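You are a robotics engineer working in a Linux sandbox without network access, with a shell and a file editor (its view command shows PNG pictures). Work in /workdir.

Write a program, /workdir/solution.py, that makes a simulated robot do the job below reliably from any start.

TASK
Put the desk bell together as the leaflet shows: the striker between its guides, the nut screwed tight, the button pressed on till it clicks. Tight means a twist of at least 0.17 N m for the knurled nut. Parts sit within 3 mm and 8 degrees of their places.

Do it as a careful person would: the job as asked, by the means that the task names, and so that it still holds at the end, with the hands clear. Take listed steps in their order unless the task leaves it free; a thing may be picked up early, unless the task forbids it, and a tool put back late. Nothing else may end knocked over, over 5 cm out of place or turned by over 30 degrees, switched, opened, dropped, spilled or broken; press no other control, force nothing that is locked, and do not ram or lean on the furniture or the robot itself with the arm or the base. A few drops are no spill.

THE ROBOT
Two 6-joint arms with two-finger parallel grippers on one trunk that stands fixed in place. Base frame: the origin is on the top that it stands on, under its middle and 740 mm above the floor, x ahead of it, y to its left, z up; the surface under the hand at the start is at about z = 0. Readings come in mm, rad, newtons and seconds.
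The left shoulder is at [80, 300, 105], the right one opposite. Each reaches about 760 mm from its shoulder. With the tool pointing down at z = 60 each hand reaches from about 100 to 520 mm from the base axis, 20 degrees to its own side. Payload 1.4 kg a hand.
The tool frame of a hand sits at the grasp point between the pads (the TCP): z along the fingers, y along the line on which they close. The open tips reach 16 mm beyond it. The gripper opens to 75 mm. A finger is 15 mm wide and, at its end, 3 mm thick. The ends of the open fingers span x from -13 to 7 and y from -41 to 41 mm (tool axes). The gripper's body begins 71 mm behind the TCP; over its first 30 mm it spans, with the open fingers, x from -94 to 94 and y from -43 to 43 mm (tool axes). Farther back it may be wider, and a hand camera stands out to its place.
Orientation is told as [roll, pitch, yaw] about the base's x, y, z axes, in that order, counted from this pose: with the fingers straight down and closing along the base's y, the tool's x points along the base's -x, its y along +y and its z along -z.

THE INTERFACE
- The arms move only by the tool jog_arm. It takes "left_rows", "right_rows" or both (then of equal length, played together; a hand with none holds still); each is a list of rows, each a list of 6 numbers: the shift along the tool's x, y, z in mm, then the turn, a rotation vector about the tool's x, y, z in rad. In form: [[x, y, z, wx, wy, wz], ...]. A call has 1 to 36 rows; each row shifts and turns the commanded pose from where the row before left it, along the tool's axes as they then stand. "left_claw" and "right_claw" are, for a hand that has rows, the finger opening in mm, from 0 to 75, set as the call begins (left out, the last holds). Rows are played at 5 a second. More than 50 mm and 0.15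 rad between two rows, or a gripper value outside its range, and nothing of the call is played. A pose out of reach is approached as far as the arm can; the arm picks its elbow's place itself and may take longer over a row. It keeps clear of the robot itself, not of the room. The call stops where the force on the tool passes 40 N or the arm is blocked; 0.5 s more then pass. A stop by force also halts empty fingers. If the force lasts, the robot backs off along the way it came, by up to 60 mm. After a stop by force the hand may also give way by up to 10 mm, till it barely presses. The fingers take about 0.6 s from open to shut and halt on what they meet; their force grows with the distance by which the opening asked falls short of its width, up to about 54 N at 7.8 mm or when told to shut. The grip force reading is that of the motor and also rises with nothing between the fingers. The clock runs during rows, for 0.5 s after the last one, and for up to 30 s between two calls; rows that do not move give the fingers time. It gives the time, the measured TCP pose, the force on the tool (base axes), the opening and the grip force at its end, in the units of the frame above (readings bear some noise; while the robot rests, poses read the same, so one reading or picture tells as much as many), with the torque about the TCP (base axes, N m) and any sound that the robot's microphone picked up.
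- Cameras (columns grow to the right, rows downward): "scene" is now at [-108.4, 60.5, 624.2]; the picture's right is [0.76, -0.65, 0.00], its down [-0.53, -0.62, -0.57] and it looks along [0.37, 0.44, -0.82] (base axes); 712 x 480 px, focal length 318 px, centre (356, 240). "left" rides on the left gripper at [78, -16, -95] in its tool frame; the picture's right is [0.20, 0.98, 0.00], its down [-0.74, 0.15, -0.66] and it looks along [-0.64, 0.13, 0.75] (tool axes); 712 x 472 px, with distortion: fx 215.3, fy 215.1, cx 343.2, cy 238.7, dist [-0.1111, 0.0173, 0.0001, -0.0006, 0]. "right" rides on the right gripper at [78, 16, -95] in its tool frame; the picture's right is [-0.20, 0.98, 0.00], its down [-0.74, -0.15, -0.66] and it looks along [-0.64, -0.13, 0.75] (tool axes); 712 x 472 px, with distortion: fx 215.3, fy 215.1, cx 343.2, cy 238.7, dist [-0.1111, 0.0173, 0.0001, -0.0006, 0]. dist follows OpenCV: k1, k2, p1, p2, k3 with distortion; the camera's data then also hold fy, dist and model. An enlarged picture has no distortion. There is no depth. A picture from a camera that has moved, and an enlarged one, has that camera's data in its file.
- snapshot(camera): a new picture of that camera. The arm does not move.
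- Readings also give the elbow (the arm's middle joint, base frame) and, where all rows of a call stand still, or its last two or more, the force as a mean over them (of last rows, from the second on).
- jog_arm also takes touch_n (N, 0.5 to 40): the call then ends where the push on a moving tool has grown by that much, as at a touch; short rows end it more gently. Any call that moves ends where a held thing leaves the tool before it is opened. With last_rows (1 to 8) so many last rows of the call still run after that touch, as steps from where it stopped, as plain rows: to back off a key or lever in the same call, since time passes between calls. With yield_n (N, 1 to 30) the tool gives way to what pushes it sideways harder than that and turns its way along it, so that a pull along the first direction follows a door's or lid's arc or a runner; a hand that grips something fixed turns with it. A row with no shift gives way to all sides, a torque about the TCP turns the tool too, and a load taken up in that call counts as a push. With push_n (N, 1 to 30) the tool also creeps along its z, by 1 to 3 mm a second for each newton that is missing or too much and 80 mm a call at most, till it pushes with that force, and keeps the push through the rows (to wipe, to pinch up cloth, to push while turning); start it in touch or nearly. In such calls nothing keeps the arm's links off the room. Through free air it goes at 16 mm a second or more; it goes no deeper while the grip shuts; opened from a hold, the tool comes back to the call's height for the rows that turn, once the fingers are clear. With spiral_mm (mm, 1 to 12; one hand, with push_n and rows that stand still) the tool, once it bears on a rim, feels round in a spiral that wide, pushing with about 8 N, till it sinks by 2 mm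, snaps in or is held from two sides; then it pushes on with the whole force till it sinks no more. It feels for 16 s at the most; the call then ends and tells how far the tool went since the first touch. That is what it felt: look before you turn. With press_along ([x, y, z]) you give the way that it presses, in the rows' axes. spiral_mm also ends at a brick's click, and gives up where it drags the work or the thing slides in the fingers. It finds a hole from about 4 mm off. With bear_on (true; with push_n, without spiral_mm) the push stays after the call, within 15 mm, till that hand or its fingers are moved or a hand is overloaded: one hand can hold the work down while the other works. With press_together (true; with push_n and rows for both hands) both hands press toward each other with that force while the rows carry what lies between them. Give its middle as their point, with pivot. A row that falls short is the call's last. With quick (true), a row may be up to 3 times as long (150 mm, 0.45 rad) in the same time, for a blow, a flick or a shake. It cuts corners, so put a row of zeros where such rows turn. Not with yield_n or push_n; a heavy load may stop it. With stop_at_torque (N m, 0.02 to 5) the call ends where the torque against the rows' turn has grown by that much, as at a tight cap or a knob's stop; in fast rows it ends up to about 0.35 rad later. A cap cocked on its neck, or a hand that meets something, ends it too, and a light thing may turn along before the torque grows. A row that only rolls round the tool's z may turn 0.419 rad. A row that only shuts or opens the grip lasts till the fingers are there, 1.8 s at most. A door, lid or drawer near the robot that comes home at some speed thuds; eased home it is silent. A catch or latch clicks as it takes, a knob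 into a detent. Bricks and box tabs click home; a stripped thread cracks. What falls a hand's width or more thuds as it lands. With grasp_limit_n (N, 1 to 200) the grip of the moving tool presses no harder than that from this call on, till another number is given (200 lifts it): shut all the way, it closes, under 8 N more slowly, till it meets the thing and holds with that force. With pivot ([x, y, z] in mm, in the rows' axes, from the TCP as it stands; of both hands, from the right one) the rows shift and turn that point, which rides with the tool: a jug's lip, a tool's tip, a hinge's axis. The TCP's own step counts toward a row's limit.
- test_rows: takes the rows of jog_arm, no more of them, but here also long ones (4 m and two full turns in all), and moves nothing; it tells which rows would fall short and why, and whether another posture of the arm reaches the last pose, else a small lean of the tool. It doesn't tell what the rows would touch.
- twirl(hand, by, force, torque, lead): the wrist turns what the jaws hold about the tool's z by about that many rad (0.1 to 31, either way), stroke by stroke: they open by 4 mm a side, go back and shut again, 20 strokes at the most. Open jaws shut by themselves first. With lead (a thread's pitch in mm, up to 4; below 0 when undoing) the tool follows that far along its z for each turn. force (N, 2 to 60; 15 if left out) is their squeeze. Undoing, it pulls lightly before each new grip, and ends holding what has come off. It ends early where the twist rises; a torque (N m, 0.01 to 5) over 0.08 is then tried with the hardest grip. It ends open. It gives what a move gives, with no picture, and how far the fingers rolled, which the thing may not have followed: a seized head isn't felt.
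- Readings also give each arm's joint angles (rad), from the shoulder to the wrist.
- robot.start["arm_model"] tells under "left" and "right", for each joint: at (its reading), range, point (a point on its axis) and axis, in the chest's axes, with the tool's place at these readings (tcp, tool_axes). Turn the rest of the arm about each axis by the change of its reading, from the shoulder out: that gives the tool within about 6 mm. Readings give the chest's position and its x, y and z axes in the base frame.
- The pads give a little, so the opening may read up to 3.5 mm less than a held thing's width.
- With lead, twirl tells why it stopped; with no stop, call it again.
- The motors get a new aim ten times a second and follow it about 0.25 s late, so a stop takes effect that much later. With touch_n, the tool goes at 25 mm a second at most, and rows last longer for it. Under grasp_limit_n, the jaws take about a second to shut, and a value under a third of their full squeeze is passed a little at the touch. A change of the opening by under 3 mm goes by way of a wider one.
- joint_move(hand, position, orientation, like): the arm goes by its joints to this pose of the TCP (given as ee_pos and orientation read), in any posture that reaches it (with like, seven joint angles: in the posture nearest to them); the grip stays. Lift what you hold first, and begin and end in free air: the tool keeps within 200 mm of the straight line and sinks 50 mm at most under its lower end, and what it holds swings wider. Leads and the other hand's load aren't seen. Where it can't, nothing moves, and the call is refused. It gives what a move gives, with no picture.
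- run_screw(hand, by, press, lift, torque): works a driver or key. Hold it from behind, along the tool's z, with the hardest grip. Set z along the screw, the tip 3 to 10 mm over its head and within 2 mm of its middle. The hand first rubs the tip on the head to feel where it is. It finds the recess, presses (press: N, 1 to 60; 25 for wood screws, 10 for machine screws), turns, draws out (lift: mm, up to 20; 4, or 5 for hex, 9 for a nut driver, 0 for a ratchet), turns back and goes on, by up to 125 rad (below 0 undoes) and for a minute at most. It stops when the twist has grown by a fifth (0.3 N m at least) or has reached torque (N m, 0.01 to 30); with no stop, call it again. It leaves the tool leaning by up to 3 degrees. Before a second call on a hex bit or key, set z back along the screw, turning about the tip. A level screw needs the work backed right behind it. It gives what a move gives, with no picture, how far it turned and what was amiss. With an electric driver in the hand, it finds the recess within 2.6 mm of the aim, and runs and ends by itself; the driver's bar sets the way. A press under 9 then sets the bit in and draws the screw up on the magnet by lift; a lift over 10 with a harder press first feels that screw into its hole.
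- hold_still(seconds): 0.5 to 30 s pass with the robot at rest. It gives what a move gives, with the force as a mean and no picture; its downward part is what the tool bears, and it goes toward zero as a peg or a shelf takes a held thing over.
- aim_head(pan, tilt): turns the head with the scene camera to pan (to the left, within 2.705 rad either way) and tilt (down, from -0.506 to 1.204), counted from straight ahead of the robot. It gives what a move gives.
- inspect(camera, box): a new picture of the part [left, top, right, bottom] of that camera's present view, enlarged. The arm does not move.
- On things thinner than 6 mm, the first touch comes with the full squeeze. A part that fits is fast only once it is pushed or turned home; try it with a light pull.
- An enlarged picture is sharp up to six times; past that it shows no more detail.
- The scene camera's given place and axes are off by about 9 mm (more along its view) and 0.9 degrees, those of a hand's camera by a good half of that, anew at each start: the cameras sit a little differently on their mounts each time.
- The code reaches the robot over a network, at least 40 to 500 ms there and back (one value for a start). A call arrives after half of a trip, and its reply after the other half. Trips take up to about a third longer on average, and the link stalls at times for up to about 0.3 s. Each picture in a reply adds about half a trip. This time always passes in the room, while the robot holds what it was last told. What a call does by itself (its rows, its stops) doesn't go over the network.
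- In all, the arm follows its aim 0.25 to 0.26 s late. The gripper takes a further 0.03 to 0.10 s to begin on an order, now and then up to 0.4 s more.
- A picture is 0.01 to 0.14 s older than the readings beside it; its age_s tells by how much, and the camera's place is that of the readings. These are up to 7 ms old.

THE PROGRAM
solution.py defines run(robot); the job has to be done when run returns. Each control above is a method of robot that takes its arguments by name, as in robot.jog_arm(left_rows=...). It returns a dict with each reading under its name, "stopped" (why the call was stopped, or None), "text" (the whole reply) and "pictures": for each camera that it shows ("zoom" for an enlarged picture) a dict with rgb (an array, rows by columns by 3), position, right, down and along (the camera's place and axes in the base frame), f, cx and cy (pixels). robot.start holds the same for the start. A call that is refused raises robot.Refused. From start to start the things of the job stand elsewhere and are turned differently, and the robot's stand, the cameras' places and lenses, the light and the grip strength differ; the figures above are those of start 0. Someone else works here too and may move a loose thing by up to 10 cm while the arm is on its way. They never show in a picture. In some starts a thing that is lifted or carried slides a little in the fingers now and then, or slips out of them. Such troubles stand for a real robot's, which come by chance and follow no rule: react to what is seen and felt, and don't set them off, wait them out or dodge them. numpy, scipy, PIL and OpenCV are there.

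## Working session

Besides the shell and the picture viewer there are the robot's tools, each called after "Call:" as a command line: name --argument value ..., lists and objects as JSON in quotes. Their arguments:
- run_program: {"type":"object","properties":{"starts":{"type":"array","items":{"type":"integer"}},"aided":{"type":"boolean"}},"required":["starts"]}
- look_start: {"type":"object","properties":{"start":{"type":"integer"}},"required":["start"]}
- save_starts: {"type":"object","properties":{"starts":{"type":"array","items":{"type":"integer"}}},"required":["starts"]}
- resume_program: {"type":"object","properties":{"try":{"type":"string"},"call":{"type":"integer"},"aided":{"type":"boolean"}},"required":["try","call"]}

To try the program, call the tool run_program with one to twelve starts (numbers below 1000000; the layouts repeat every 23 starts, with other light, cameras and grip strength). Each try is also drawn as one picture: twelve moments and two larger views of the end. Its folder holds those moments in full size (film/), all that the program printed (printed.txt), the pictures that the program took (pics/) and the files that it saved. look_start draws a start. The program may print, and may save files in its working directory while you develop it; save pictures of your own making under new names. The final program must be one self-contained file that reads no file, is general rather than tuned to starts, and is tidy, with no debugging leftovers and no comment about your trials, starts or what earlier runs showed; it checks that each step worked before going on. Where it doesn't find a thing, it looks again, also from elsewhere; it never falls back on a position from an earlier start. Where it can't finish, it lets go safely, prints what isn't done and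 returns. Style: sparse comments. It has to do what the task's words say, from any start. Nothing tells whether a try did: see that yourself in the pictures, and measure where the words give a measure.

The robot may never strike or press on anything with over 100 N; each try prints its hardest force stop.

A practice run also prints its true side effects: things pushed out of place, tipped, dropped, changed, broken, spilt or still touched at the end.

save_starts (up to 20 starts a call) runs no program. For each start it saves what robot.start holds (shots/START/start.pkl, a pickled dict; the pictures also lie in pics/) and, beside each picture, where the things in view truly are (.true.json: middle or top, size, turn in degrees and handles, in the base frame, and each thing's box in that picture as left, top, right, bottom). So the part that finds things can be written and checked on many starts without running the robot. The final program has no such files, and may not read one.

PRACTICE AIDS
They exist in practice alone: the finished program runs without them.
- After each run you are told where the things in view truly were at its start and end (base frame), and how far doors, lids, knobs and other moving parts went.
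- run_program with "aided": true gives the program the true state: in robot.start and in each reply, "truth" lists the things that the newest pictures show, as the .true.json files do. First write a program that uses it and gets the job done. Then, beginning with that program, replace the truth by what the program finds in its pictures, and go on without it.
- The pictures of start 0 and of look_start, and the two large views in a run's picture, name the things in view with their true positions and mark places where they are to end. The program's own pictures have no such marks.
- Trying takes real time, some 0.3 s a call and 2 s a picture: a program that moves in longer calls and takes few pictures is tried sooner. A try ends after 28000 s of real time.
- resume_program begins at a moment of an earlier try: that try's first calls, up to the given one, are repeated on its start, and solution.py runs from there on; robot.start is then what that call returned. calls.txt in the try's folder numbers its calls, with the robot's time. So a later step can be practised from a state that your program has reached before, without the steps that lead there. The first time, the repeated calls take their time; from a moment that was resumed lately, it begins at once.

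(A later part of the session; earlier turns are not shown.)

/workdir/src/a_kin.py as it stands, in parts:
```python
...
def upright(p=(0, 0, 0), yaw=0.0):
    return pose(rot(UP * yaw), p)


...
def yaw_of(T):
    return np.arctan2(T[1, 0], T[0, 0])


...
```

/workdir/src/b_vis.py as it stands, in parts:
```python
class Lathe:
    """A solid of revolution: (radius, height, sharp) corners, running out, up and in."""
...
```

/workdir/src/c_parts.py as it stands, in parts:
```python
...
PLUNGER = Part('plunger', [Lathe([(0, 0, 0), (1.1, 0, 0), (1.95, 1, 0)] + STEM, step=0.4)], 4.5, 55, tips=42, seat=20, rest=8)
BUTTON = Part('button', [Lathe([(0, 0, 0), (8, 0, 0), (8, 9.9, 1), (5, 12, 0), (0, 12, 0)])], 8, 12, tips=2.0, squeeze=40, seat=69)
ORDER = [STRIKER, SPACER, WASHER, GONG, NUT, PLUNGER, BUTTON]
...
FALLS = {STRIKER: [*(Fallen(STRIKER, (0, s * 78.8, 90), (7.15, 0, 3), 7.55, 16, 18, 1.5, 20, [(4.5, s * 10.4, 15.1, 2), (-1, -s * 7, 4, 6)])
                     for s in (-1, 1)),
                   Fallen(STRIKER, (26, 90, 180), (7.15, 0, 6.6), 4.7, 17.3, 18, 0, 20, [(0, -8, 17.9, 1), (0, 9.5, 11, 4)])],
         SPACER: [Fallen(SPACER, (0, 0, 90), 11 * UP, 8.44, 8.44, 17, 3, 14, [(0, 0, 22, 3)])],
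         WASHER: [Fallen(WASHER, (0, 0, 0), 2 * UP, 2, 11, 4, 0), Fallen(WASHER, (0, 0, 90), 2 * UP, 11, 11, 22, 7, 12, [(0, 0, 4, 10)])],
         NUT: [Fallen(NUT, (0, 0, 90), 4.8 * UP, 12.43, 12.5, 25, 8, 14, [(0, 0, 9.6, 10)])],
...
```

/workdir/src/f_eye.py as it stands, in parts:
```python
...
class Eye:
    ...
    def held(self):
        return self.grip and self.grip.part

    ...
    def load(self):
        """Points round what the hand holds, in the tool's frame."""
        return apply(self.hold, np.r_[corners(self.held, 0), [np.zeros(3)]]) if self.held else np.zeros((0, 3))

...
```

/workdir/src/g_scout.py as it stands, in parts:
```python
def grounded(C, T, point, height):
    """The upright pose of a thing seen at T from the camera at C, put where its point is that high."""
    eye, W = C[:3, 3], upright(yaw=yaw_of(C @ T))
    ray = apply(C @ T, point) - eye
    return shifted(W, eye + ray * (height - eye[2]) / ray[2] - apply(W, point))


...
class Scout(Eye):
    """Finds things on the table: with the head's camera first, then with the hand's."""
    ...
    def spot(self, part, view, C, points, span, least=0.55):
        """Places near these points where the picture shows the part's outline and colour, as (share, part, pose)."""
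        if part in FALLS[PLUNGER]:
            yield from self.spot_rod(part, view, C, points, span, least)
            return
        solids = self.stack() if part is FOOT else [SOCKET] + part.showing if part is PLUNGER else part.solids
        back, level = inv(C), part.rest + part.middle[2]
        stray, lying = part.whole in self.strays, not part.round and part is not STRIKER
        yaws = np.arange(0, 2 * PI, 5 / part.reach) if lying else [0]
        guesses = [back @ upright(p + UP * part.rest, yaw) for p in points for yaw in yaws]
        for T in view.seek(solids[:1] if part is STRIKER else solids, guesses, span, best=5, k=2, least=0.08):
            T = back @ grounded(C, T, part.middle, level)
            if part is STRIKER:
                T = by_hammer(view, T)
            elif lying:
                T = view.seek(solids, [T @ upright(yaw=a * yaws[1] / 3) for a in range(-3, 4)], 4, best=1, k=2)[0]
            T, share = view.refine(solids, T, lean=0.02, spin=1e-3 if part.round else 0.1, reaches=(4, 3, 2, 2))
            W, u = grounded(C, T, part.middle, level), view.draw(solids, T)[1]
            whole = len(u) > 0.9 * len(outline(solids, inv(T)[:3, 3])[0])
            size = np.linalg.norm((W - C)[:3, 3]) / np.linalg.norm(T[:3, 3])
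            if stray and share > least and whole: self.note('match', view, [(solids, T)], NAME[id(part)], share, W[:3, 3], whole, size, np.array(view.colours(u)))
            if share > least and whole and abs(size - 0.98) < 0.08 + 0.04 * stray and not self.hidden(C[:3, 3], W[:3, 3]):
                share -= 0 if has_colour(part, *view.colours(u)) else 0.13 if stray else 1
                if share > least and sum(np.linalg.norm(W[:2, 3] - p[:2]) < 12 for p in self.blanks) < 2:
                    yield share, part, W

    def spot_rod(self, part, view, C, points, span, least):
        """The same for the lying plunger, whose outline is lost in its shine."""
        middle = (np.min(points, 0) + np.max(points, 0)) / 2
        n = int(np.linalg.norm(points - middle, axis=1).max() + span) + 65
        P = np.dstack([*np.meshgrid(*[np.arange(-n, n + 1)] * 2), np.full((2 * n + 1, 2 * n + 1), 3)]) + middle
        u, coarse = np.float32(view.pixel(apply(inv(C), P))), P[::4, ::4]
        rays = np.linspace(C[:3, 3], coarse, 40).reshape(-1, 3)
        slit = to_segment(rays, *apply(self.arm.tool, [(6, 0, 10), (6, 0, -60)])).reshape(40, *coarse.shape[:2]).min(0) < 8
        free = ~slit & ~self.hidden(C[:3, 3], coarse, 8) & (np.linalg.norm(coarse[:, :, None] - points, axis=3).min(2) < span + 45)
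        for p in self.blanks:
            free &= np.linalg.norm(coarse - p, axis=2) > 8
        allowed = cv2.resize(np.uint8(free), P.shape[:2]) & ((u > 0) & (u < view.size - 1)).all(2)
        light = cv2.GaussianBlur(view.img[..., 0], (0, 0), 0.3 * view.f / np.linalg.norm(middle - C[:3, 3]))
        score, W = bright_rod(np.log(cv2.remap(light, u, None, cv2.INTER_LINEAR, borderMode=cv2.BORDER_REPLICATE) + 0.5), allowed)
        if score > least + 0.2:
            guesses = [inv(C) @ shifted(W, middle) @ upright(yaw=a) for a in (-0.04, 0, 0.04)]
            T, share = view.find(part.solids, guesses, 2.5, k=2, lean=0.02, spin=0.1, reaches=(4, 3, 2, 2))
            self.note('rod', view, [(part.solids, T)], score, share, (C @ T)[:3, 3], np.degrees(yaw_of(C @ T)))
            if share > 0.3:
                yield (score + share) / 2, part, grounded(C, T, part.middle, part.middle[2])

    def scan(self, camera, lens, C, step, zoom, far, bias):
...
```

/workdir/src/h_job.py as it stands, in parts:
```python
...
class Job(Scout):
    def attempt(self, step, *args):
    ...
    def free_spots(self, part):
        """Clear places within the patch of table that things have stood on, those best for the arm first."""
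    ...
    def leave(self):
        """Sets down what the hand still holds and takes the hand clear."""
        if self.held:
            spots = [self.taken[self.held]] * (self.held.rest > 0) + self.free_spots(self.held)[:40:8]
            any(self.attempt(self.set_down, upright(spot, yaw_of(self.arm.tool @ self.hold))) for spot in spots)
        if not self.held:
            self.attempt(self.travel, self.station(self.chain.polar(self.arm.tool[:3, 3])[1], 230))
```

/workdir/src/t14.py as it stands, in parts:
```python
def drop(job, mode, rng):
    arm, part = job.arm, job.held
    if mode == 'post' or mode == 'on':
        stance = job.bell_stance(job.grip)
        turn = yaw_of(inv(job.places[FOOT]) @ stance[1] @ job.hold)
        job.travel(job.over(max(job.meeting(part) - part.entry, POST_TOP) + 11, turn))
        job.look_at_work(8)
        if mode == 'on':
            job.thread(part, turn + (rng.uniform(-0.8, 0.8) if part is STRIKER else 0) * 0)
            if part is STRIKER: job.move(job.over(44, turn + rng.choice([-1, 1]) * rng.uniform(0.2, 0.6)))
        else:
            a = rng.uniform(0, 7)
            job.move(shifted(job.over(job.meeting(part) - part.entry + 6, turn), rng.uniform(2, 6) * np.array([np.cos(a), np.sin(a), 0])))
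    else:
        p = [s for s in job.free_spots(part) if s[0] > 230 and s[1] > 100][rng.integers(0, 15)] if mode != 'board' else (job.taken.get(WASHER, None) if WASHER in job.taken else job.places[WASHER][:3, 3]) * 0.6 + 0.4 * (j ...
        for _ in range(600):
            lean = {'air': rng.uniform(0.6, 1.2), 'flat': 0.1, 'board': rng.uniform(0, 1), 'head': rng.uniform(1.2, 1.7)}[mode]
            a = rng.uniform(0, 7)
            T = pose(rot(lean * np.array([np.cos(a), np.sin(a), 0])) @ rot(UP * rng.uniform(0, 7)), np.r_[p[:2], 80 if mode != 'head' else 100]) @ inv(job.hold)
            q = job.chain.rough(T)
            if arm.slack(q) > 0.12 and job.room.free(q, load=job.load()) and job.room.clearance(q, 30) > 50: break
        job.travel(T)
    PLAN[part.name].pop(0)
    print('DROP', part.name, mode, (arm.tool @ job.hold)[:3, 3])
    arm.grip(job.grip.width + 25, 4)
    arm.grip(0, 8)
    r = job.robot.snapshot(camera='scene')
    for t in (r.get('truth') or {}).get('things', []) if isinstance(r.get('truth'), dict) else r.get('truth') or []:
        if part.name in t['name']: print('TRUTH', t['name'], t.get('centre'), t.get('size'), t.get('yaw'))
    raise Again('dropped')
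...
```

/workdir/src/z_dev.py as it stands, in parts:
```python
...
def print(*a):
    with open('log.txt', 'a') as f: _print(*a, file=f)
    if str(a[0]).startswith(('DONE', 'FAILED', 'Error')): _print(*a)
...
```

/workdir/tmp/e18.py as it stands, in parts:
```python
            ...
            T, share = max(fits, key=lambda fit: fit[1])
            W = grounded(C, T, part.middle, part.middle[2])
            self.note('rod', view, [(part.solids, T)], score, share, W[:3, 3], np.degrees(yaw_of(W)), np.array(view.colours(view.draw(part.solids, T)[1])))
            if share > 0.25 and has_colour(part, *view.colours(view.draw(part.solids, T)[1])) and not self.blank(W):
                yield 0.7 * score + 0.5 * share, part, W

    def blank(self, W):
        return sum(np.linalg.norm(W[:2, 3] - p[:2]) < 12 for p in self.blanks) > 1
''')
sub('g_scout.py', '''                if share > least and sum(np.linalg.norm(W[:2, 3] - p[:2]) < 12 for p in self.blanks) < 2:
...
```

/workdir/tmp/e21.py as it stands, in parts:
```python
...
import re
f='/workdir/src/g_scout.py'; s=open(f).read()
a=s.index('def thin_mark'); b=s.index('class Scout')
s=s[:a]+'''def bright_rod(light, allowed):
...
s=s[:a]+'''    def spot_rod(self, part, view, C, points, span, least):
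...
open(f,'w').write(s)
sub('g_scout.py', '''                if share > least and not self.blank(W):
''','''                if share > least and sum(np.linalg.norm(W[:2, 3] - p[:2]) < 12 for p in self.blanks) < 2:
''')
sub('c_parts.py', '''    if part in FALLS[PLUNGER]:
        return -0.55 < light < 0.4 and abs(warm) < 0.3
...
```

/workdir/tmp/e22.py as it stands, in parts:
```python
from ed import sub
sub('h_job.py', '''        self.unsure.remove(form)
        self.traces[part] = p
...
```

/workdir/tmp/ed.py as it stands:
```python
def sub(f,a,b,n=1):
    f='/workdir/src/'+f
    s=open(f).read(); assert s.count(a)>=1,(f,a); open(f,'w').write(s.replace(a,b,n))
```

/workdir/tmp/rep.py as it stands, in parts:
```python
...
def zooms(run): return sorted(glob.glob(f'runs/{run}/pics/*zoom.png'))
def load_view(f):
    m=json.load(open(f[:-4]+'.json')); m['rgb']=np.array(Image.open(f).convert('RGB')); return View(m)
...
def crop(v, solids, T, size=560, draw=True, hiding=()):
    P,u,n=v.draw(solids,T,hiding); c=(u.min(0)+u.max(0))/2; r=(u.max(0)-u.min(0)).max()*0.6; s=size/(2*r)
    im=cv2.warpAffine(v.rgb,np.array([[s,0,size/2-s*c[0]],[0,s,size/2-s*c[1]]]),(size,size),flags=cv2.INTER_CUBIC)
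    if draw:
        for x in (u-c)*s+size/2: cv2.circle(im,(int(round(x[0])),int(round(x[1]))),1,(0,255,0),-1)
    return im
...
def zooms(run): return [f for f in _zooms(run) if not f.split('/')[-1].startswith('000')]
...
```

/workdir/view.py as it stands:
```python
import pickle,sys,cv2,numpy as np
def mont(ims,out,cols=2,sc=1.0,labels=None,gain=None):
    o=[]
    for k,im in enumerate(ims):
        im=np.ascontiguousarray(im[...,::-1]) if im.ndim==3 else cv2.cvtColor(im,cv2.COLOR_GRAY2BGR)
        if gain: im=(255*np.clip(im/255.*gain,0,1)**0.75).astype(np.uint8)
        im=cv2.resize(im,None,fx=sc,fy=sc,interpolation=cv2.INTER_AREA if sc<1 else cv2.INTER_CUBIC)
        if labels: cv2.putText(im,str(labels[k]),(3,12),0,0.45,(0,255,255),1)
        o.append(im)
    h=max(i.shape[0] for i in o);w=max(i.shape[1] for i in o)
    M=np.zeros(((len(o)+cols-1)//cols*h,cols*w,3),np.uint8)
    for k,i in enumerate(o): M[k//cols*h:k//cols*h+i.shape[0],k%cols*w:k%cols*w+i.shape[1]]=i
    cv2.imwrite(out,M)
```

```bash
cd /workdir; for d in runs/065_*; do echo "== $d"; grep -E "PLAN|DROP|TRUTH|AGAIN|lost|identify|found.*[0-9] [01]\.|grip |SOUND|TEXT|FAILED|DONE|Error" $d/log.txt | grep -v "found scene \(foot\|striker\|spacer\|washer\|gong\|nut\) " | sed 's/np.float[0-9]*//g' | cut -c1-170; done
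```

```text
== runs/065_start400
PLAN {'plunger': ['air'], 'button': ['head']}
  99.1 grip plunger 0.120 9.000 False [-0.15  0.57  1.31  1.14  1.58  0.04]
DROP plunger air [251.05 302.98  80.61]
 127.8 SOUND/STOP jog_arm thud None
TRUTH bell plunger [171.0, 213.0, 4.0] [9.0, 9.0, 55.0] 33.0
 132.0 AGAIN dropped
 132.0 lost plunger 0.000 [227.84 280.22 136.86]
 154.4 found left plunger0 0.604054 [ 79.08 276.47   0.  ] -4.766
 154.4 identify []
 154.4 AGAIN the plunger is not to be made out
 166.2 found left plunger0 0.6135521 [212.37 105.96   0.  ] -77.193
 193.8 identify [('plunger0', (0.52)), ('plunger0', (0.51))]
 196.9 AGAIN the plunger is out of reach
 204.7 found left plunger0 0.64042765 [ 18.68 -19.26   0.  ] 87.606
 204.7 identify []
 204.7 AGAIN the plunger is not to be made out
 214.6 found left plunger0 0.62860924 [ 18.06 -65.13   0.  ] -87.110
 214.6 identify []
 214.6 AGAIN the plunger is not to be made out
 225.4 found left plunger0 0.59741014 [218.64 131.04   0.  ] -27.603
 251.1 identify [('plunger0', (0.57)), ('plunger0', (0.53)), ('plunger0', (0.53))]
 251.1 AGAIN the plunger is not where it was
 258.5 found left plunger0 0.59641343 [ 19.3  -66.98   0.  ] -87.144
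 258.5 identify []
 258.5 AGAIN the plunger is not to be made out
 268.3 found left plunger0 0.5822124 [219.28 132.66  -0.  ] -57.893
 293.1 identify [('plunger0', (0.53)), ('plunger0', (0.53)), ('plunger0', (0.52))]
 293.1 AGAIN the plunger is not where it was
 300.7 found left plunger0 0.7215218 [171.77 230.94   0.  ] 122.616
 328.4 identify [('plunger0', (0.84)), ('plunger0', (0.66)), ('plunger0', (0.88))]
 331.6 AGAIN the plunger is out of reach
 339.1 found left plunger0 0.8039681 [170.06 229.69   0.  ] 121.574
 366.1 identify [('plunger0', (0.85)), ('plunger0', (0.65)), ('plunger0', (0.79))]
 369.2 AGAIN the plunger is out of reach
 376.8 found left plunger0 0.80964386 [172.26 231.41   0.  ] 123.051
 403.7 identify [('plunger0', (0.86)), ('plunger0', (0.66)), ('plunger0', (0.91))]
 406.8 AGAIN the plunger is out of reach
 414.3 found left plunger0 0.780017 [170.09 230.16   0.  ] 121.066
 440.8 identify [('plunger0', (0.86)), ('plunger0', (0.68)), ('plunger0', (0.89))]
 443.9 AGAIN the plunger is out of reach
 451.6 found left plunger0 0.7871208 [169.88 230.1    0.  ] 121.461
 479.6 identify [('plunger0', (0.84)), ('plunger0', (0.66)), ('plunger0', (0.9))]
 482.8 AGAIN the plunger is out of reach
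FAILED out of real time
== runs/065_start403
PLAN {'plunger': ['air'], 'button': ['air']}
  83.8 grip plunger 0.120 9.000 False [-0.43  0.73  1.04  1.25  1.57 -0.03]
DROP plunger air [328.22 260.66  80.03]
TRUTH bell plunger [249.0, 228.0, 4.0] [9.0, 9.0, 55.0] -65.0
 108.6 AGAIN dropped
 108.6 lost plunger 0.000 [287.54 261.49 120.48]
 115.2 found left plunger0 0.74324405 [247.35 218.86   0.  ] -142.789
 135.5 identify [('plunger0', (0.6)), ('plunger0', (0.59))]
 137.6 grip plunger0 -0.550 9.000 False [-0.07  0.46  1.95  1.2   1.27  0.54]
 155.8 AGAIN the fingers missed the plunger
 178.2 identify [('plunger0', (0.77)), ('plunger0', (0.81)), ('plunger0', (0.65))]
 180.3 grip plunger0 0.500 9.000 False [ 0.59 -0.29  2.51  0.75  2.04  1.21]
 244.4 grip button 0 16 False [ 1.24 -0.06  2.33  0.88  1.57  0.25]
DROP button air [325.14 241.8   81.57]
TRUTH bell button [390.0, 316.0, 6.0] [16.0, 16.0, 12.0] 109.0
 283.3 AGAIN dropped
 283.3 lost button 0.000 [313.7  250.68  92.94]
 291.5 found left button1 0.788 [401.17 316.87   0.  ] -0.000
 312.6 identify [('button', 0.86), ('button1', 0.83), ('button', 0.59), ('button1', 0.62), ('button', 0.7), ('button1', 0.74)]
 314.7 grip button1 0.620 16 False [0.06 0.03 2.27 0.32 1.93 0.55]
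 362.1 AGAIN the button had to be stood up
 371.8 found left button0 0.870 [367.33 251.6    0.  ] -99.261
 392.2 identify [('button0', 0.75), ('button0', 0.81), ('button1', 0.45), ('button0', 0.57)]
 394.3 grip button0 0.500 16 False [0.3  0.27 1.95 1.01 2.06 1.75]
 430.4 AGAIN the button had to be stood up
 440.3 found left button1 0.936 [367.   250.96   0.  ] 0.000
 460.9 identify [('button', 0.85), ('button1', 0.81), ('button', 0.79), ('button1', 0.78), ('button', 0.86), ('button1', 0.82)]
 463.0 grip button 0 16 False [ 0.16  0.39  1.79  0.96  1.57 -0.03]
 519.5 SOUND/STOP jog_arm snap None
DONE
== runs/065_start404
PLAN {'plunger': ['board'], 'button': ['air']}
  76.4 grip plunger 0.380 9.000 False [-0.69  0.82  0.9   1.04  1.61  0.09]
DROP plunger board [442.5 573.2  81.9]
TRUTH bell plunger [460.0, 538.0, 12.0] [9.0, 9.0, 55.0] -17.0
 103.8 AGAIN dropped
 103.8 lost plunger 0.000 [443.2  532.56 119.87]
 110.8 found left plunger0 0.83126724 [448.48 520.13   0.  ] -92.774
 130.9 identify [('plunger0', (0.93)), ('plunger0', (0.83)), ('plunger0', (0.93))]
 133.0 grip plunger0 0 9.000 False [-0.59  0.85  1.05  1.24  1.57  0.93]
 171.1 AGAIN the plunger has to be gripped anew
 174.6 grip plunger0 0.500 9.000 False [ 0.18 -0.3   2.55  0.39  1.66  0.16]
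 282.7 AGAIN the plunger did not go down
 351.9 grip button 0 16 False [ 0.18 -0.38  2.57  0.96  1.57  0.57]
DROP button air [231.63 180.25  80.03]
TRUTH bell button [259.0, 136.0, 6.0] [16.0, 16.0, 12.0] 38.0
 382.3 AGAIN dropped
 382.3 lost button 0.000 [221.59 184.3   94.77]
 390.2 found left button1 0.805 [243.61 131.79   0.  ] 0.000
 410.0 identify [('button', 0.74), ('button1', 0.72), ('button', 0.85), ('button1', 0.82), ('button', 0.74), ('button1', 0.72)]
 412.0 grip button 0 16 False [ 0.75  0.17  2.08  0.89  1.57 -0.03]
 464.0 AGAIN the button did not go down
FAILED out of real time
 474.9 SOUND/STOP joint_move None stopped (left hand): the held thing left the tool; the commanded pose is now the measured one
 474.9 TEXT joint_move ['stopped (left hand): the held thing left the tool; the commanded pose is now the measured one']
 474.9 AGAIN the button is not held as it was
 474.9 lost button 0.000 [304.48 243.7   40.05]
== runs/065_start405
PLAN {'plunger': ['air'], 'button': ['air']}
  76.6 AGAIN the hand can not get over the foot
 110.9 grip plunger 0 9.000 False [-0.42 -0.23  2.26  1.11  1.57 -0.03]
Error Traceback (most recent call last):
IndexError: list index out of range
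== runs/065_start406
PLAN {'plunger': ['air'], 'button': ['air']}
  45.5 AGAIN the foot is not where it was
 104.5 grip plunger 0.120 9.000 False [-0.31  0.76  1.    1.27  1.58  0.09]
DROP plunger air [330.94 307.95  81.04]
TRUTH bell plunger [403.0, 193.0, 4.0] [9.0, 9.0, 55.0] 51.0
 129.3 AGAIN dropped
 129.3 lost plunger 0.000 [282.74 319.26 112.13]
 181.4 found scene plunger0 0.7914494 [21.73 35.39 -0.  ] -6.591
 181.4 identify []
 181.4 AGAIN the plunger is not to be made out
 252.3 found scene plunger0 0.79281193 [23.69 35.23 -0.  ] -3.830
 252.3 identify []
 252.3 AGAIN the plunger is not to be made out
 293.4 found left plunger0 0.5747909 [237.99 211.13   0.  ] -165.212
 313.0 identify []
 313.0 AGAIN the plunger is not to be made out
 366.8 found scene plunger0 0.7930133 [21.49 35.43 -0.  ] -6.571
 366.8 identify []
 366.8 AGAIN the plunger is not to be made out
FAILED out of real time
== runs/065_start407
PLAN {'plunger': ['board'], 'button': ['head']}
  85.6 grip plunger 0.380 9.000 False [-0.31  0.88  0.8   1.08  1.6   0.07]
DROP plunger board [530.97 409.64  87.07]
TRUTH bell plunger [508.0, 433.0, 4.0] [9.0, 9.0, 55.0] 134.0
 123.7 AGAIN dropped
 123.7 lost plunger 0.000 [518.02 405.79 144.12]
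 180.6 found scene plunger0 0.8028697 [ 87.98 319.75  -0.  ] 7.367
 225.9 identify [('plunger0', (0.53)), ('plunger0', (0.5))]
 225.9 AGAIN the plunger has moved
 228.7 AGAIN the plunger is out of reach
 273.0 found scene plunger0 0.7944931 [ 87.97 319.69  -0.  ] 6.986
 317.8 identify [('plunger0', (0.5)), ('plunger0', (0.49))]
 317.8 AGAIN the plunger has moved
 320.8 AGAIN the plunger is out of reach
 364.8 found scene plunger0 0.81463575 [ 87.66 318.66  -0.  ] 5.402
 409.4 identify [('plunger0', (0.52)), ('plunger0', (0.53))]
 411.7 AGAIN the plunger is out of reach
FAILED out of real time
== runs/065_start409
PLAN {'plunger': ['board'], 'button': ['post']}
  50.6 AGAIN the foot is not where it was
  95.3 grip plunger 0.120 9.000 False [-0.22  0.57  1.31  1.14  1.57 -0.02]
DROP plunger board [404.79 347.62  79.39]
TRUTH bell plunger [393.0, 298.0, 12.0] [9.0, 9.0, 55.0] 141.0
 121.3 AGAIN dropped
 121.3 lost plunger 0.000 [370.72 313.64 113.49]
 151.5 found left plunger0 0.96369445 [383.6  286.27   0.  ] -125.349
 174.4 identify [('plunger0', (0.71)), ('plunger0', (0.81)), ('plunger0', (0.64))]
 176.8 grip plunger0 0.500 9.000 False [0.15 0.14 2.13 0.62 2.01 1.02]
 255.6 grip button 0 16 False [ 1.27 -0.08  2.34  0.88  1.57  0.29]
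DROP button post [274.28 151.13  81.74]
 282.9 SOUND/STOP jog_arm thud None
TRUTH bell button [223.0, 165.0, 8.0] [16.0, 16.0, 12.0] 23.0
 286.2 AGAIN dropped
 286.2 lost button 0.000 [273.22 149.77  99.75]
 323.7 AGAIN the button does not sit right
 333.2 found left button0 0.827 [222.57 169.74   0.  ] -66.562
 355.4 identify [('button0', 0.74), ('button0', 0.77), ('button0', 0.73)]
 357.7 grip button0 0 12 False [ 0.52 -0.06  2.31  0.89  1.57  0.92]
 394.4 AGAIN the button has to be gripped anew
 398.2 grip button0 0.500 16 False [-0.15 -0.47  2.63  0.54  1.82  0.48]
 431.1 AGAIN the button had to be stood up
FAILED out of real time
== runs/065_start411
PLAN {'plunger': ['flat'], 'button': ['air']}
  74.8 grip plunger 0.120 9.000 False [-0.16  0.63  1.22  1.18  1.58  0.04]
DROP plunger flat [296.17 383.28  79.68]
TRUTH bell plunger [265.0, 382.0, 4.0] [9.0, 9.0, 55.0] 78.0
  96.2 AGAIN dropped
  96.2 lost plunger 0.000 [293.31 381.92 145.96]
  99.9 found left plunger0 0.92368454 [247.59 383.81   0.  ] -178.008
 118.0 identify [('plunger0', (0.96)), ('plunger0', (0.86)), ('plunger0', (0.97))]
 119.7 grip plunger0 0 9.000 False [-0.36  0.    2.27  0.87  1.57 -0.32]
 143.9 AGAIN the plunger has to be gripped anew
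 147.2 grip plunger0 0.500 9.000 False [-0.33 -0.21  2.49  0.36  1.58  0.01]
 190.7 grip button 0 16 False [0.81 0.   2.26 0.88 1.57 0.02]
DROP button air [342.67 376.12  81.16]
TRUTH bell button [442.0, 390.0, 6.0] [16.0, 16.0, 12.0] 144.0
 212.0 AGAIN dropped
 212.0 lost button 0.000 [333.08 378.68  96.03]
 217.2 found left button1 0.752 [439.93 390.56   0.  ] 0.000
 236.7 identify [('button', 0.59), ('button1', 0.58), ('button', 0.72), ('button1', 0.85), ('button', 0.71), ('button1', 0.8)]
 238.4 grip button1 0.720 16 False [-0.25  0.12  2.27  0.03  1.54 -0.04]
 256.4 AGAIN the fingers missed the button
 276.6 identify [('button', 0.8), ('button1', 0.78), ('button', 0.86), ('button1', 0.82), ('button', 0.74), ('button1', 0.84)]
 278.2 grip button1 0.620 16 False [-0.31  0.18  2.14  0.27  1.29 -0.42]
 305.3 AGAIN the button had to be stood up
 314.0 found left button1 0.937 [320.22 379.58   0.  ] 0.000
 332.0 identify [('button', 0.83), ('button1', 0.78), ('button', 0.7), ('button1', 0.71), ('button', 0.71), ('button1', 0.7)]
 333.6 grip button 0 16 False [-0.28  0.26  1.97  0.91  1.57 -0.08]
 361.0 AGAIN the button did not go down
 381.7 AGAIN the button did not go down
 398.0 AGAIN the button did not go down
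FAILED out of real time
```

```bash
cd /workdir && sed -n '/^ 314.0/,$p' runs/065_start411/log.txt | sed 's/np.float[0-9]*//g' | cut -c1-150 | head -70; echo; sed -n '/^ 390.2/,$p' runs/065_start404/log.txt | cut -c1-150 | grep -v "foot\|match" | head -50
```

```text
 314.0 [99] match button 0.895 [320.78 379.74   0.  ] True 0.989 [-0.95 -0.03 -0.01  0.22]
 314.0 [100] match button0 0.591 [320.56 379.79   0.  ] True 0.980 [-0.94 -0.02 -0.    0.22]
 314.0 [101] match button0 0.617 [320.67 379.8    0.  ] True 0.970 [-0.99  0.04  0.04  0.21]
 314.0 [102] match button0 0.591 [320.56 379.79   0.  ] True 0.980 [-0.94 -0.02 -0.    0.22]
 314.0 [103] match button1 0.937 [320.22 379.58   0.  ] True 0.977 [-0.97 -0.04 -0.01  0.23]
 314.0 [104] match button 0.885 [320.82 379.75   0.  ] True 0.992 [-0.93 -0.01  0.03  0.23]
 314.0 [105] match button0 0.577 [320.65 379.78   0.  ] True 0.977 [-1.   -0.02 -0.    0.24]
 314.0 [106] match button1 0.921 [320.27 379.58   0.  ] True 0.980 [-0.96 -0.04  0.    0.23]
 314.0 [107] match button1 0.555 [323.18 380.52   0.  ] True 1.029 [-0.91 -0.    0.04  0.23]
 314.0 [108] match button 0.900 [320.77 379.72   0.  ] True 0.996 [-0.9  -0.04 -0.01  0.23]
 314.0 [109] match button 0.702 [493.98 355.73   0.  ] True 0.918 [-0.48  0.18  0.07  0.84]
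 314.0 [110] match button0 0.816 [490.99 355.72   0.  ] True 0.906 [-0.48  0.17  0.06  0.84]
 314.0 [111] match button1 0.902 [320.21 379.56   0.  ] True 0.984 [-0.95 -0.03  0.04  0.22]
 314.0 [112] match button1 0.578 [409.9  298.32   0.  ] True 0.982 [-0.49  0.4   0.6   0.79]
 314.0 [113] match button1 0.836 [492.1  355.78   0.  ] True 0.913 [-0.47  0.18  0.07  0.84]
 314.0 [114] match button1 0.577 [409.88 298.33   0.  ] True 0.982 [-0.49  0.4   0.6   0.79]
 314.0 [115] match button0 0.590 [479.49 492.69   0.  ] True 0.939 [ 1.08 -0.06 -0.01  0.26]
 314.0 found left button1 0.937 [320.22 379.58   0.  ] 0.000
scan took 8.2
 319.2 [116] match button 0.826 [321.56 379.11   0.  ] True 1.008 [-1.26  0.    0.04  0.25]
 319.2 [117] match button1 0.784 [320.86 378.73   0.  ] True 0.995 [-1.26  0.    0.04  0.25]
 319.2 [118] match button1 0.482 [324.34 380.65   0.  ] True 1.046 [-1.28 -0.02  0.04  0.27]
 323.9 [119] match button 0.829 [321.15 379.72   0.  ] True 1.011 [-0.44 -0.06 -0.03  0.22]
 323.9 [120] match button 0.407 [322.48 375.63   0.  ] True 0.986 [-0.57 -0.06 -0.01  0.21]
 323.9 [121] match button1 0.843 [321.35 378.99   0.  ] True 0.998 [-0.58 -0.04 -0.02  0.21]
 323.9 [122] match button1 0.649 [321.78 378.5    0.  ] True 1.028 [-0.6  -0.03  0.01  0.21]
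 332.0 [123] match button 0.710 [322.64 378.56   0.  ] True 1.008 [-1.08  0.01  0.01  0.25]
 332.0 [124] match button1 0.704 [322.06 379.19   0.  ] True 0.996 [-1.13  0.03  0.02  0.25]
 332.0 identify [('button', 0.83), ('button1', 0.78), ('button', 0.7), ('button1', 0.71), ('button', 0.71), ('button1', 0.7)]
 332.0 [125] button 0.703 True [322.48 378.51   0.03] -0.002 moved [ 0.92 -0.6   0.03] sur 1.306 scale 1.009
 333.6 grip button 0 16 False [-0.28  0.26  1.97  0.91  1.57 -0.08]
 338.4 [126] button 0.799 True [321.15 379.54   0.11] -168.752 moved [-1.33  1.03  0.08] sur 7.945 scale 1.009
 340.6 [127] button 0.813 True [321.46 379.05   0.12] -168.752 moved [ 0.31 -0.48  0.02] sur 20.087 scale 1.010
 342.6 [128] button 0.804 True [321.82 379.21   0.19] -168.752 moved [0.35 0.16 0.06] sur 5.860 scale 1.011
 342.6 miss [-1.14 -0.54  0.7 ] -0.305
 342.6 before [1.23 0.3  0.71]
 345.2 shut 14.800 36.600
 345.2 [129] held button 0.897 d [ 0.57 -0.43  1.2 ] [-0.1   0.81 -0.  ] y 0.129 scale 1.010
 347.5 [130] held button 0.918 d [ 0.2  -0.    0.26] [-0.17  0.07 -0.  ] y 0.203 scale 1.002
 352.1 [131] held button 0.898 d [-0.21 -0.04 -0.22] [-0.07 -0.1  -0.  ] y 0.273 scale 0.998
 352.1 [132] foot 0.746 True [273.05 225.72   0.01] -16.990 moved [ 1.17  1.09 -0.21] sur 1.776 scale 1.000
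 354.4 [133] held button 0.883 d [0.14 0.04 0.14] [ 0.04 -0.24 -0.  ] y 0.204 scale 1.002
 354.4 [134] foot 0.748 True [272.95 225.82   0.01] -16.990 moved [-0.1   0.09 -0.  ] sur 0.782 scale 1.000
 354.4 aside [0.08 0.32] gap 4.765 lean [-0.26  0.27]
 355.9 [135] held button 0.904 d [0.02 0.01 0.03] [-0.05  0.04  0.  ] y 0.215 scale 1.000
 355.9 [136] foot 0.693 True [273.2  225.87   0.02] -16.990 moved [0.25 0.06 0.01] sur 2.639 scale 1.001
 355.9 entered [ 0.83 -1.6   0.03] [-3.2, 0.6, 5.8]
 357.2 press 6 [0.7, 0.5, 6.2] [ 1.06 -0.93 75.42] False
 358.1 press 11 [0.7, 1.0, 8.7] [ 0.5  -0.84 75.19] False
 359.1 press 16 [0.1, 0.2, 15.0] [ 0.41  0.07 74.48] False
 361.0 [137] held button 0.902 d [ 0.01 -0.01  0.04] [0.02 0.05 0.  ] y 0.224 scale 1.000
 361.0 [138] foot 0.707 True [273.11 225.66   0.02] -16.990 moved [-0.09 -0.22 -0.  ] sur 0.571 scale 1.000
 361.0 seated [ 0.95 -2.25 75.03] 69.000 [0.6, -0.8, 2.5]
 361.0 AGAIN the button did not go down
 365.4 [139] held button 0.913 d [-0.15 -0.02 -0.2 ] [-0.01  0.07 -0.  ] y 0.247 scale 0.998
 365.4 [140] foot 0.738 True [273.14 225.7    0.02] -16.990 moved [0.03 0.05 0.  ] sur 0.532 scale 1.000
 367.7 [141] held button 0.910 d [0.11 0.03 0.13] [ 0.18 -0.05 -0.  ] y 0.192 scale 1.001
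 367.7 [142] foot 0.697 True [273.03 225.72   0.02] -16.990 moved [-0.11  0.01  0.  ] sur 1.542 scale 1.002
 367.7 aside [-0.56  0.36] gap 5.275 lean [-0.32  0.14]
 375.1 centred [0.2  0.09]
 375.1 [143] held button 0.906 d [0.03 0.01 0.02] [ 0.05 -0.   -0.  ] y 0.198 scale 1.000
 375.1 [144] foot 0.734 True [273.03 225.72   0.02] -16.990 moved [-0.  0. -0.] sur 0.292 scale 1.000
 375.1 aside [0.22 0.05] gap 5.102 lean [-0.2  -0.05]
 376.5 [145] held button 0.871 d [-0.02 -0.02 -0.02] [-0.2   0.05 -0.  ] y 0.222 scale 1.000
 376.5 [146] foot 0.713 True [272.99 225.78   0.02] -16.990 moved [-0.04  0.06 -0.  ] sur 0.203 scale 0.999
 376.5 entered [ 0.47 -0.65 -0.27] [-3.4, 1.4, 6.1]
 377.8 press 6 [0.6, 1.2, 6.3] [ 0.69  0.12 75.11] False
 378.8 press 11 [0.1, 0.4, 10.2] [ 1.22  0.39 75.35] False
 379.8 press 16 [2.3, 0.2, 14.5] [ 0.67  0.28 75.18] False
 381.7 [147] held button 0.899 d [-0.01 -0.01 -0.  ] [-0.05  0.03 -0.  ] y 0.233 scale 1.000

 390.2 found left button1 0.805 [243.61 131.79   0.  ] 0.000
scan took 8.2
 410.0 identify [('button', 0.74), ('button1', 0.72), ('button', 0.85), ('button1', 0.82), ('button', 0.74), ('button1', 0.72)]
 410.0 [112] button 0.750 True [242.32 131.15   0.03] -0.001 moved [-0.71 -1.48  0.03] sur 1.763 scale 1.010
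 412.0 grip button 0 16 False [ 0.75  0.17  2.08  0.89  1.57 -0.03]
 417.0 [113] button 0.704 True [242.38 132.41   0.13] 134.999 moved [0.06 1.27 0.09] sur 7.860 scale 1.016
 419.5 [114] button 0.756 True [242.77 132.05   0.2 ] 134.999 moved [ 0.39 -0.37  0.07] sur 9.370 scale 1.013
 422.0 [115] button 0.670 True [242.94 132.     0.28] 134.999 moved [ 0.17 -0.05  0.09] sur 8.492 scale 1.020
 422.0 miss [0.26 0.92 1.22] 0.835
 422.0 before [ 0.47 -0.83  1.22]
 424.8 shut 14.900 34.500
 424.8 [116] held button 0.756 d [0.66 1.14 1.2 ] [0.46 0.62 0.  ] y 0.079 scale 1.010
 427.5 [117] held button 0.840 d [0.37 0.12 0.55] [0.27 0.19 0.  ] y 0.062 scale 1.005
 438.8 [118] held button 0.819 d [-0.16 -0.07 -0.17] [-0.24 -0.02  0.  ] y 0.193 scale 0.998
 441.4 [120] held button 0.867 d [0.09 0.04 0.05] [ 0.35 -0.01  0.  ] y 0.132 scale 1.001
 441.4 aside [0.1  1.14] gap 5.068 lean [-0.36 -0.19]
 444.9 centred [-0.19  0.03]
 444.9 [122] held button 0.848 d [-0.09 -0.03 -0.09] [-0.34  0.01 -0.  ] y 0.172 scale 0.999
 444.9 aside [ 0.15 -0.7 ] gap 4.592 lean [ 0.19 -0.52]
 452.8 centred [-0.05 -0.2 ]
 452.8 [124] held button 0.858 d [0.08 0.02 0.08] [ 0.21 -0.07 -0.  ] y 0.143 scale 1.001
 452.8 aside [-0.54  0.43] gap 5.475 lean [-0.46 -0.11]
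 456.2 centred [-0.04  0.18]
 456.2 [126] held button 0.863 d [-0.04  0.   -0.04] [0.1  0.05 0.  ] y 0.153 scale 1.000
 456.2 aside [ 0.27 -0.32] gap 4.702 lean [-0.07 -0.54]
 458.0 [128] held button 0.715 d [-0.02 -0.01 -0.03] [ 0.18 -0.06  0.  ] y 0.158 scale 1.000
 458.0 entered [ 0.74 -0.9  -0.5 ] [-2.6, -1.7, 6.6]
 459.6 press 6 [0.3, 1.0, 7.7] [ 1.18 -1.22 74.27] False
 460.7 press 11 [-0.6, -0.2, 9.0] [ 1.28 -0.73 74.02] False
 461.8 press 16 [0.9, 0.7, 14.2] [ 1.25 -0.59 73.74] False
 464.0 [130] held button 0.741 d [ 0.05 -0.    0.06] [ 0.05 -0.03  0.  ] y 0.156 scale 1.001
 464.0 seated [ 0.72 -1.66 74.9 ] 69.000 [-1.2, -0.3, 2.8]
 464.0 AGAIN the button did not go down
FAILED out of real time
 474.9 SOUND/STOP joint_move None stopped (left hand): the held thing left the tool; the commanded pose is now the measured one
 474.9 TEXT joint_move ['stopped (left hand): the held thing left the tool; the commanded pose is now the measured one']
 474.9 AGAIN the button is not held as it was
 474.9 lost button 0.000 [304.48 243.7   40.05]
```

```bash
cd /workdir && cat > tmp/p9.py <<'EOF'
from rep import *
from view import mont
ims=[];labs=[]
for run in ('064_start401','064_start408','065_start403','065_start404','065_start411'):
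    L=pickle.load(open(f'runs/{run}/fits.pkl','rb')); log=open(f'runs/{run}/log.txt').read().split('\n')
    ids=[int(l.split('[')[1].split(']')[0]) for l in log if ' match button ' in l]
    seen=set()
    for e in L:
        if e['id'] in ids and e['n'] not in seen:
            v=load_view(zooms(run)[e['n']])
            if v.f/e['T'][2,3]<2.2: continue
            seen.add(e['n']); im=crop(v,BUTTON.solids,e['T'],200,draw=False)
            ims.append(np.uint8(255*np.clip(im/255*2.2,0,1)**0.7)); labs.append('%s %d %.1f'%(run[-3:],e['id'],v.f/e['T'][2,3]))
mont(ims[:45],'tmp/ov.png',9,1,labs[:45])
EOF
./py tmp/p9.py
```

```text
(no output)
```

View /workdir/tmp/ov.png

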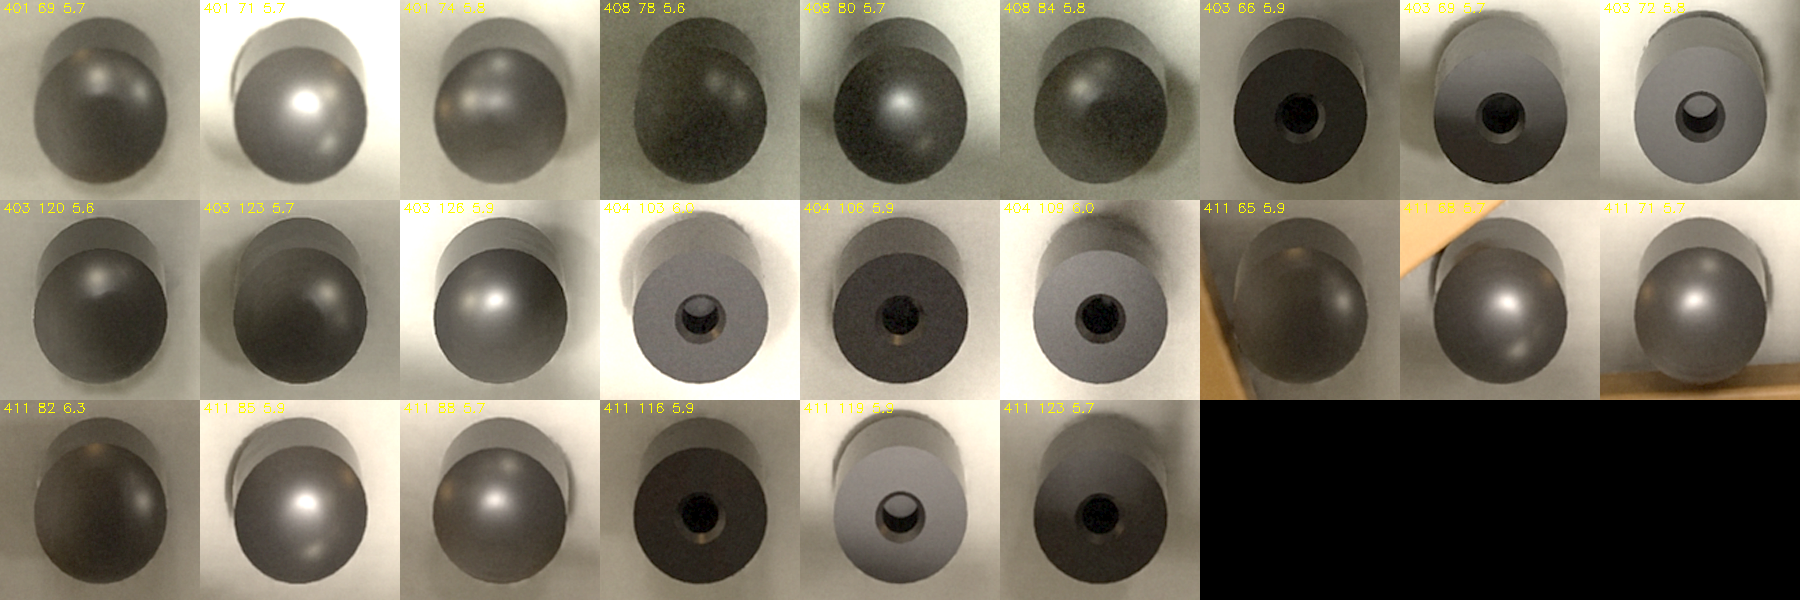

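```bash
cd /workdir && cat > tmp/e23.py <<'EOF'
from ed import sub
sub('c_parts.py', '''[Lathe([(0, 0, 0), (8, 0, 0), (8, 9.9, 1), (5, 12, 0), (0, 12, 0)])], 8, 12, tips=2.0, squeeze=40, seat=69)''',
 '''[Lathe([(3.05, 0, 1), (8, 0, 1), (8, 9.9, 1), (5, 12, 0), (0, 12, 0), (0, 9, 0), (2.25, 9, 0), (2.25, 0.8, 1)])],
              8, 12, tips=2.0, squeeze=40, seat=69)''')
sub('g_scout.py', '''                    yield share, part, W
''', '''                    # On its head the button fits the upright outline too; only its bore tells them apart.
                    yield share + 0.1 * (part is FALLS[BUTTON][1]), part, W
''')
sub('g_scout.py', '''                if share > least and sum(np.linalg.norm(W[:2, 3] - p[:2]) < 12 for p in self.blanks) < 2:
''', '''                if share > least and not self.blank(W):
''')
sub('g_scout.py', '''yield from self.spot_rod(part, view, C, points, span, least)''', '''yield from self.spot_rod(part, view, C, points, span)''')
sub('g_scout.py', '''    def spot_rod(self, part, view, C, points, span, least):''', '''    def spot_rod(self, part, view, C, points, span):''')
sub('g_scout.py', '''        for p in self.blanks:
            free &= np.linalg.norm(coarse - p, axis=2) > 8
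''', '''        free &= np.minimum(np.linalg.norm(coarse, axis=2), np.linalg.norm(coarse[..., :2] - self.chain.base, axis=2)) > 70
''')
sub('g_scout.py', '''        if score > least + 0.2:''', '''        if score > 0.65:''')
sub('g_scout.py', '''            if share > 0.3:
                yield (score + share) / 2, part, grounded(C, T, part.middle, part.middle[2])
''', '''            W = grounded(C, T, part.middle, part.middle[2])
            if score + share > 1.28 and not self.blank(W):
                yield (score + share) / 2, part, W

    def blank(self, W):
        """Whether close looks have twice shown nothing at this place."""
        return sum(np.linalg.norm(W[:2, 3] - p[:2]) < 20 for p in self.blanks) > 1
''')
sub('h_job.py', '''        if self.held:
            spots = [self.taken[self.held]] * (self.held.rest > 0) + self.free_spots(self.held)[:40:8]
            any(self.attempt(self.set_down, upright(spot, yaw_of(self.arm.tool @ self.hold))) for spot in spots)
''', '''        part = self.held
        for spot in [self.taken[part.whole]] * (part.rest > 0) + self.free_spots(part)[:40:8] if part else ():
            if self.held:
                self.attempt(self.set_down, upright(spot, yaw_of(self.arm.tool @ self.hold)))
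''')
sub('t14.py', '''p = [s for s in job.free_spots(part) if s[0] > 230 and s[1] > 100][rng.integers(0, 15)] if''', '''spots = [s for s in job.free_spots(part) if s[0] > 200 and s[1] > 60] or job.free_spots(part)
        p = spots[rng.integers(0, min(15, len(spots)))] if''')
EOF
./py tmp/e23.py
cat > tmp/p10.py <<'EOF'
from rep import *
for run in ('064_start401','064_start408','065_start403','065_start404','065_start411'):
    L=pickle.load(open(f'runs/{run}/fits.pkl','rb')); log=open(f'runs/{run}/log.txt').read().split('\n')
    ids=[int(l.split('[')[1].split(']')[0]) for l in log if ' match button ' in l]; seen=set()
    for e in L:
        if e['id'] in ids and e['n'] not in seen:
            v=load_view(zooms(run)[e['n']])
            if v.f/e['T'][2,3]<2.2: continue
            seen.add(e['n'])
            j=Scout.__new__(Scout); j.strays={BUTTON}; j.blanks=[]; j.note=lambda *a:None; j.hidden=lambda *a:False
            C=e['camera']; p=grounded(C,e['T'],BUTTON.middle,BUTTON.middle[2])[:3,3]
            print(run[-3:],e['id'],[round(max([m[0] for m in j.spot(w,v,C,[p],22,0.4)],default=0),2) for w in [BUTTON]+FALLS[BUTTON]])
EOF
./py tmp/p10.py
```

```text
401 69 [0.79, 0, 0.72]
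401 71 [0.85, 0, 0.76]
401 74 [0.8, 0, 0.71]
408 78 [0.76, 0, 0.72]
408 80 [0.83, 0, 0.78]
408 84 [0.84, 0, 0.75]
403 66 [0.86, 0, 0.94]
403 69 [0.59, 0, 0.7]
403 72 [0.7, 0, 0.8]
403 120 [0.85, 0, 0.75]
403 123 [0.79, 0, 0.72]
403 126 [0.86, 0, 0.76]
404 103 [0.74, 0, 0.87]
404 106 [0.85, 0, 0.89]
404 109 [0.74, 0, 0.85]
411 65 [0.59, 0, 0.53]
411 68 [0.72, 0, 0.77]
411 71 [0.71, 0, 0.77]
411 82 [0.8, 0, 0.72]
411 85 [0.86, 0, 0.77]
411 88 [0.74, 0, 0.78]
411 116 [0.83, 0, 0.91]
411 119 [0.7, 0, 0.8]
411 123 [0.71, 0, 0.81]
```

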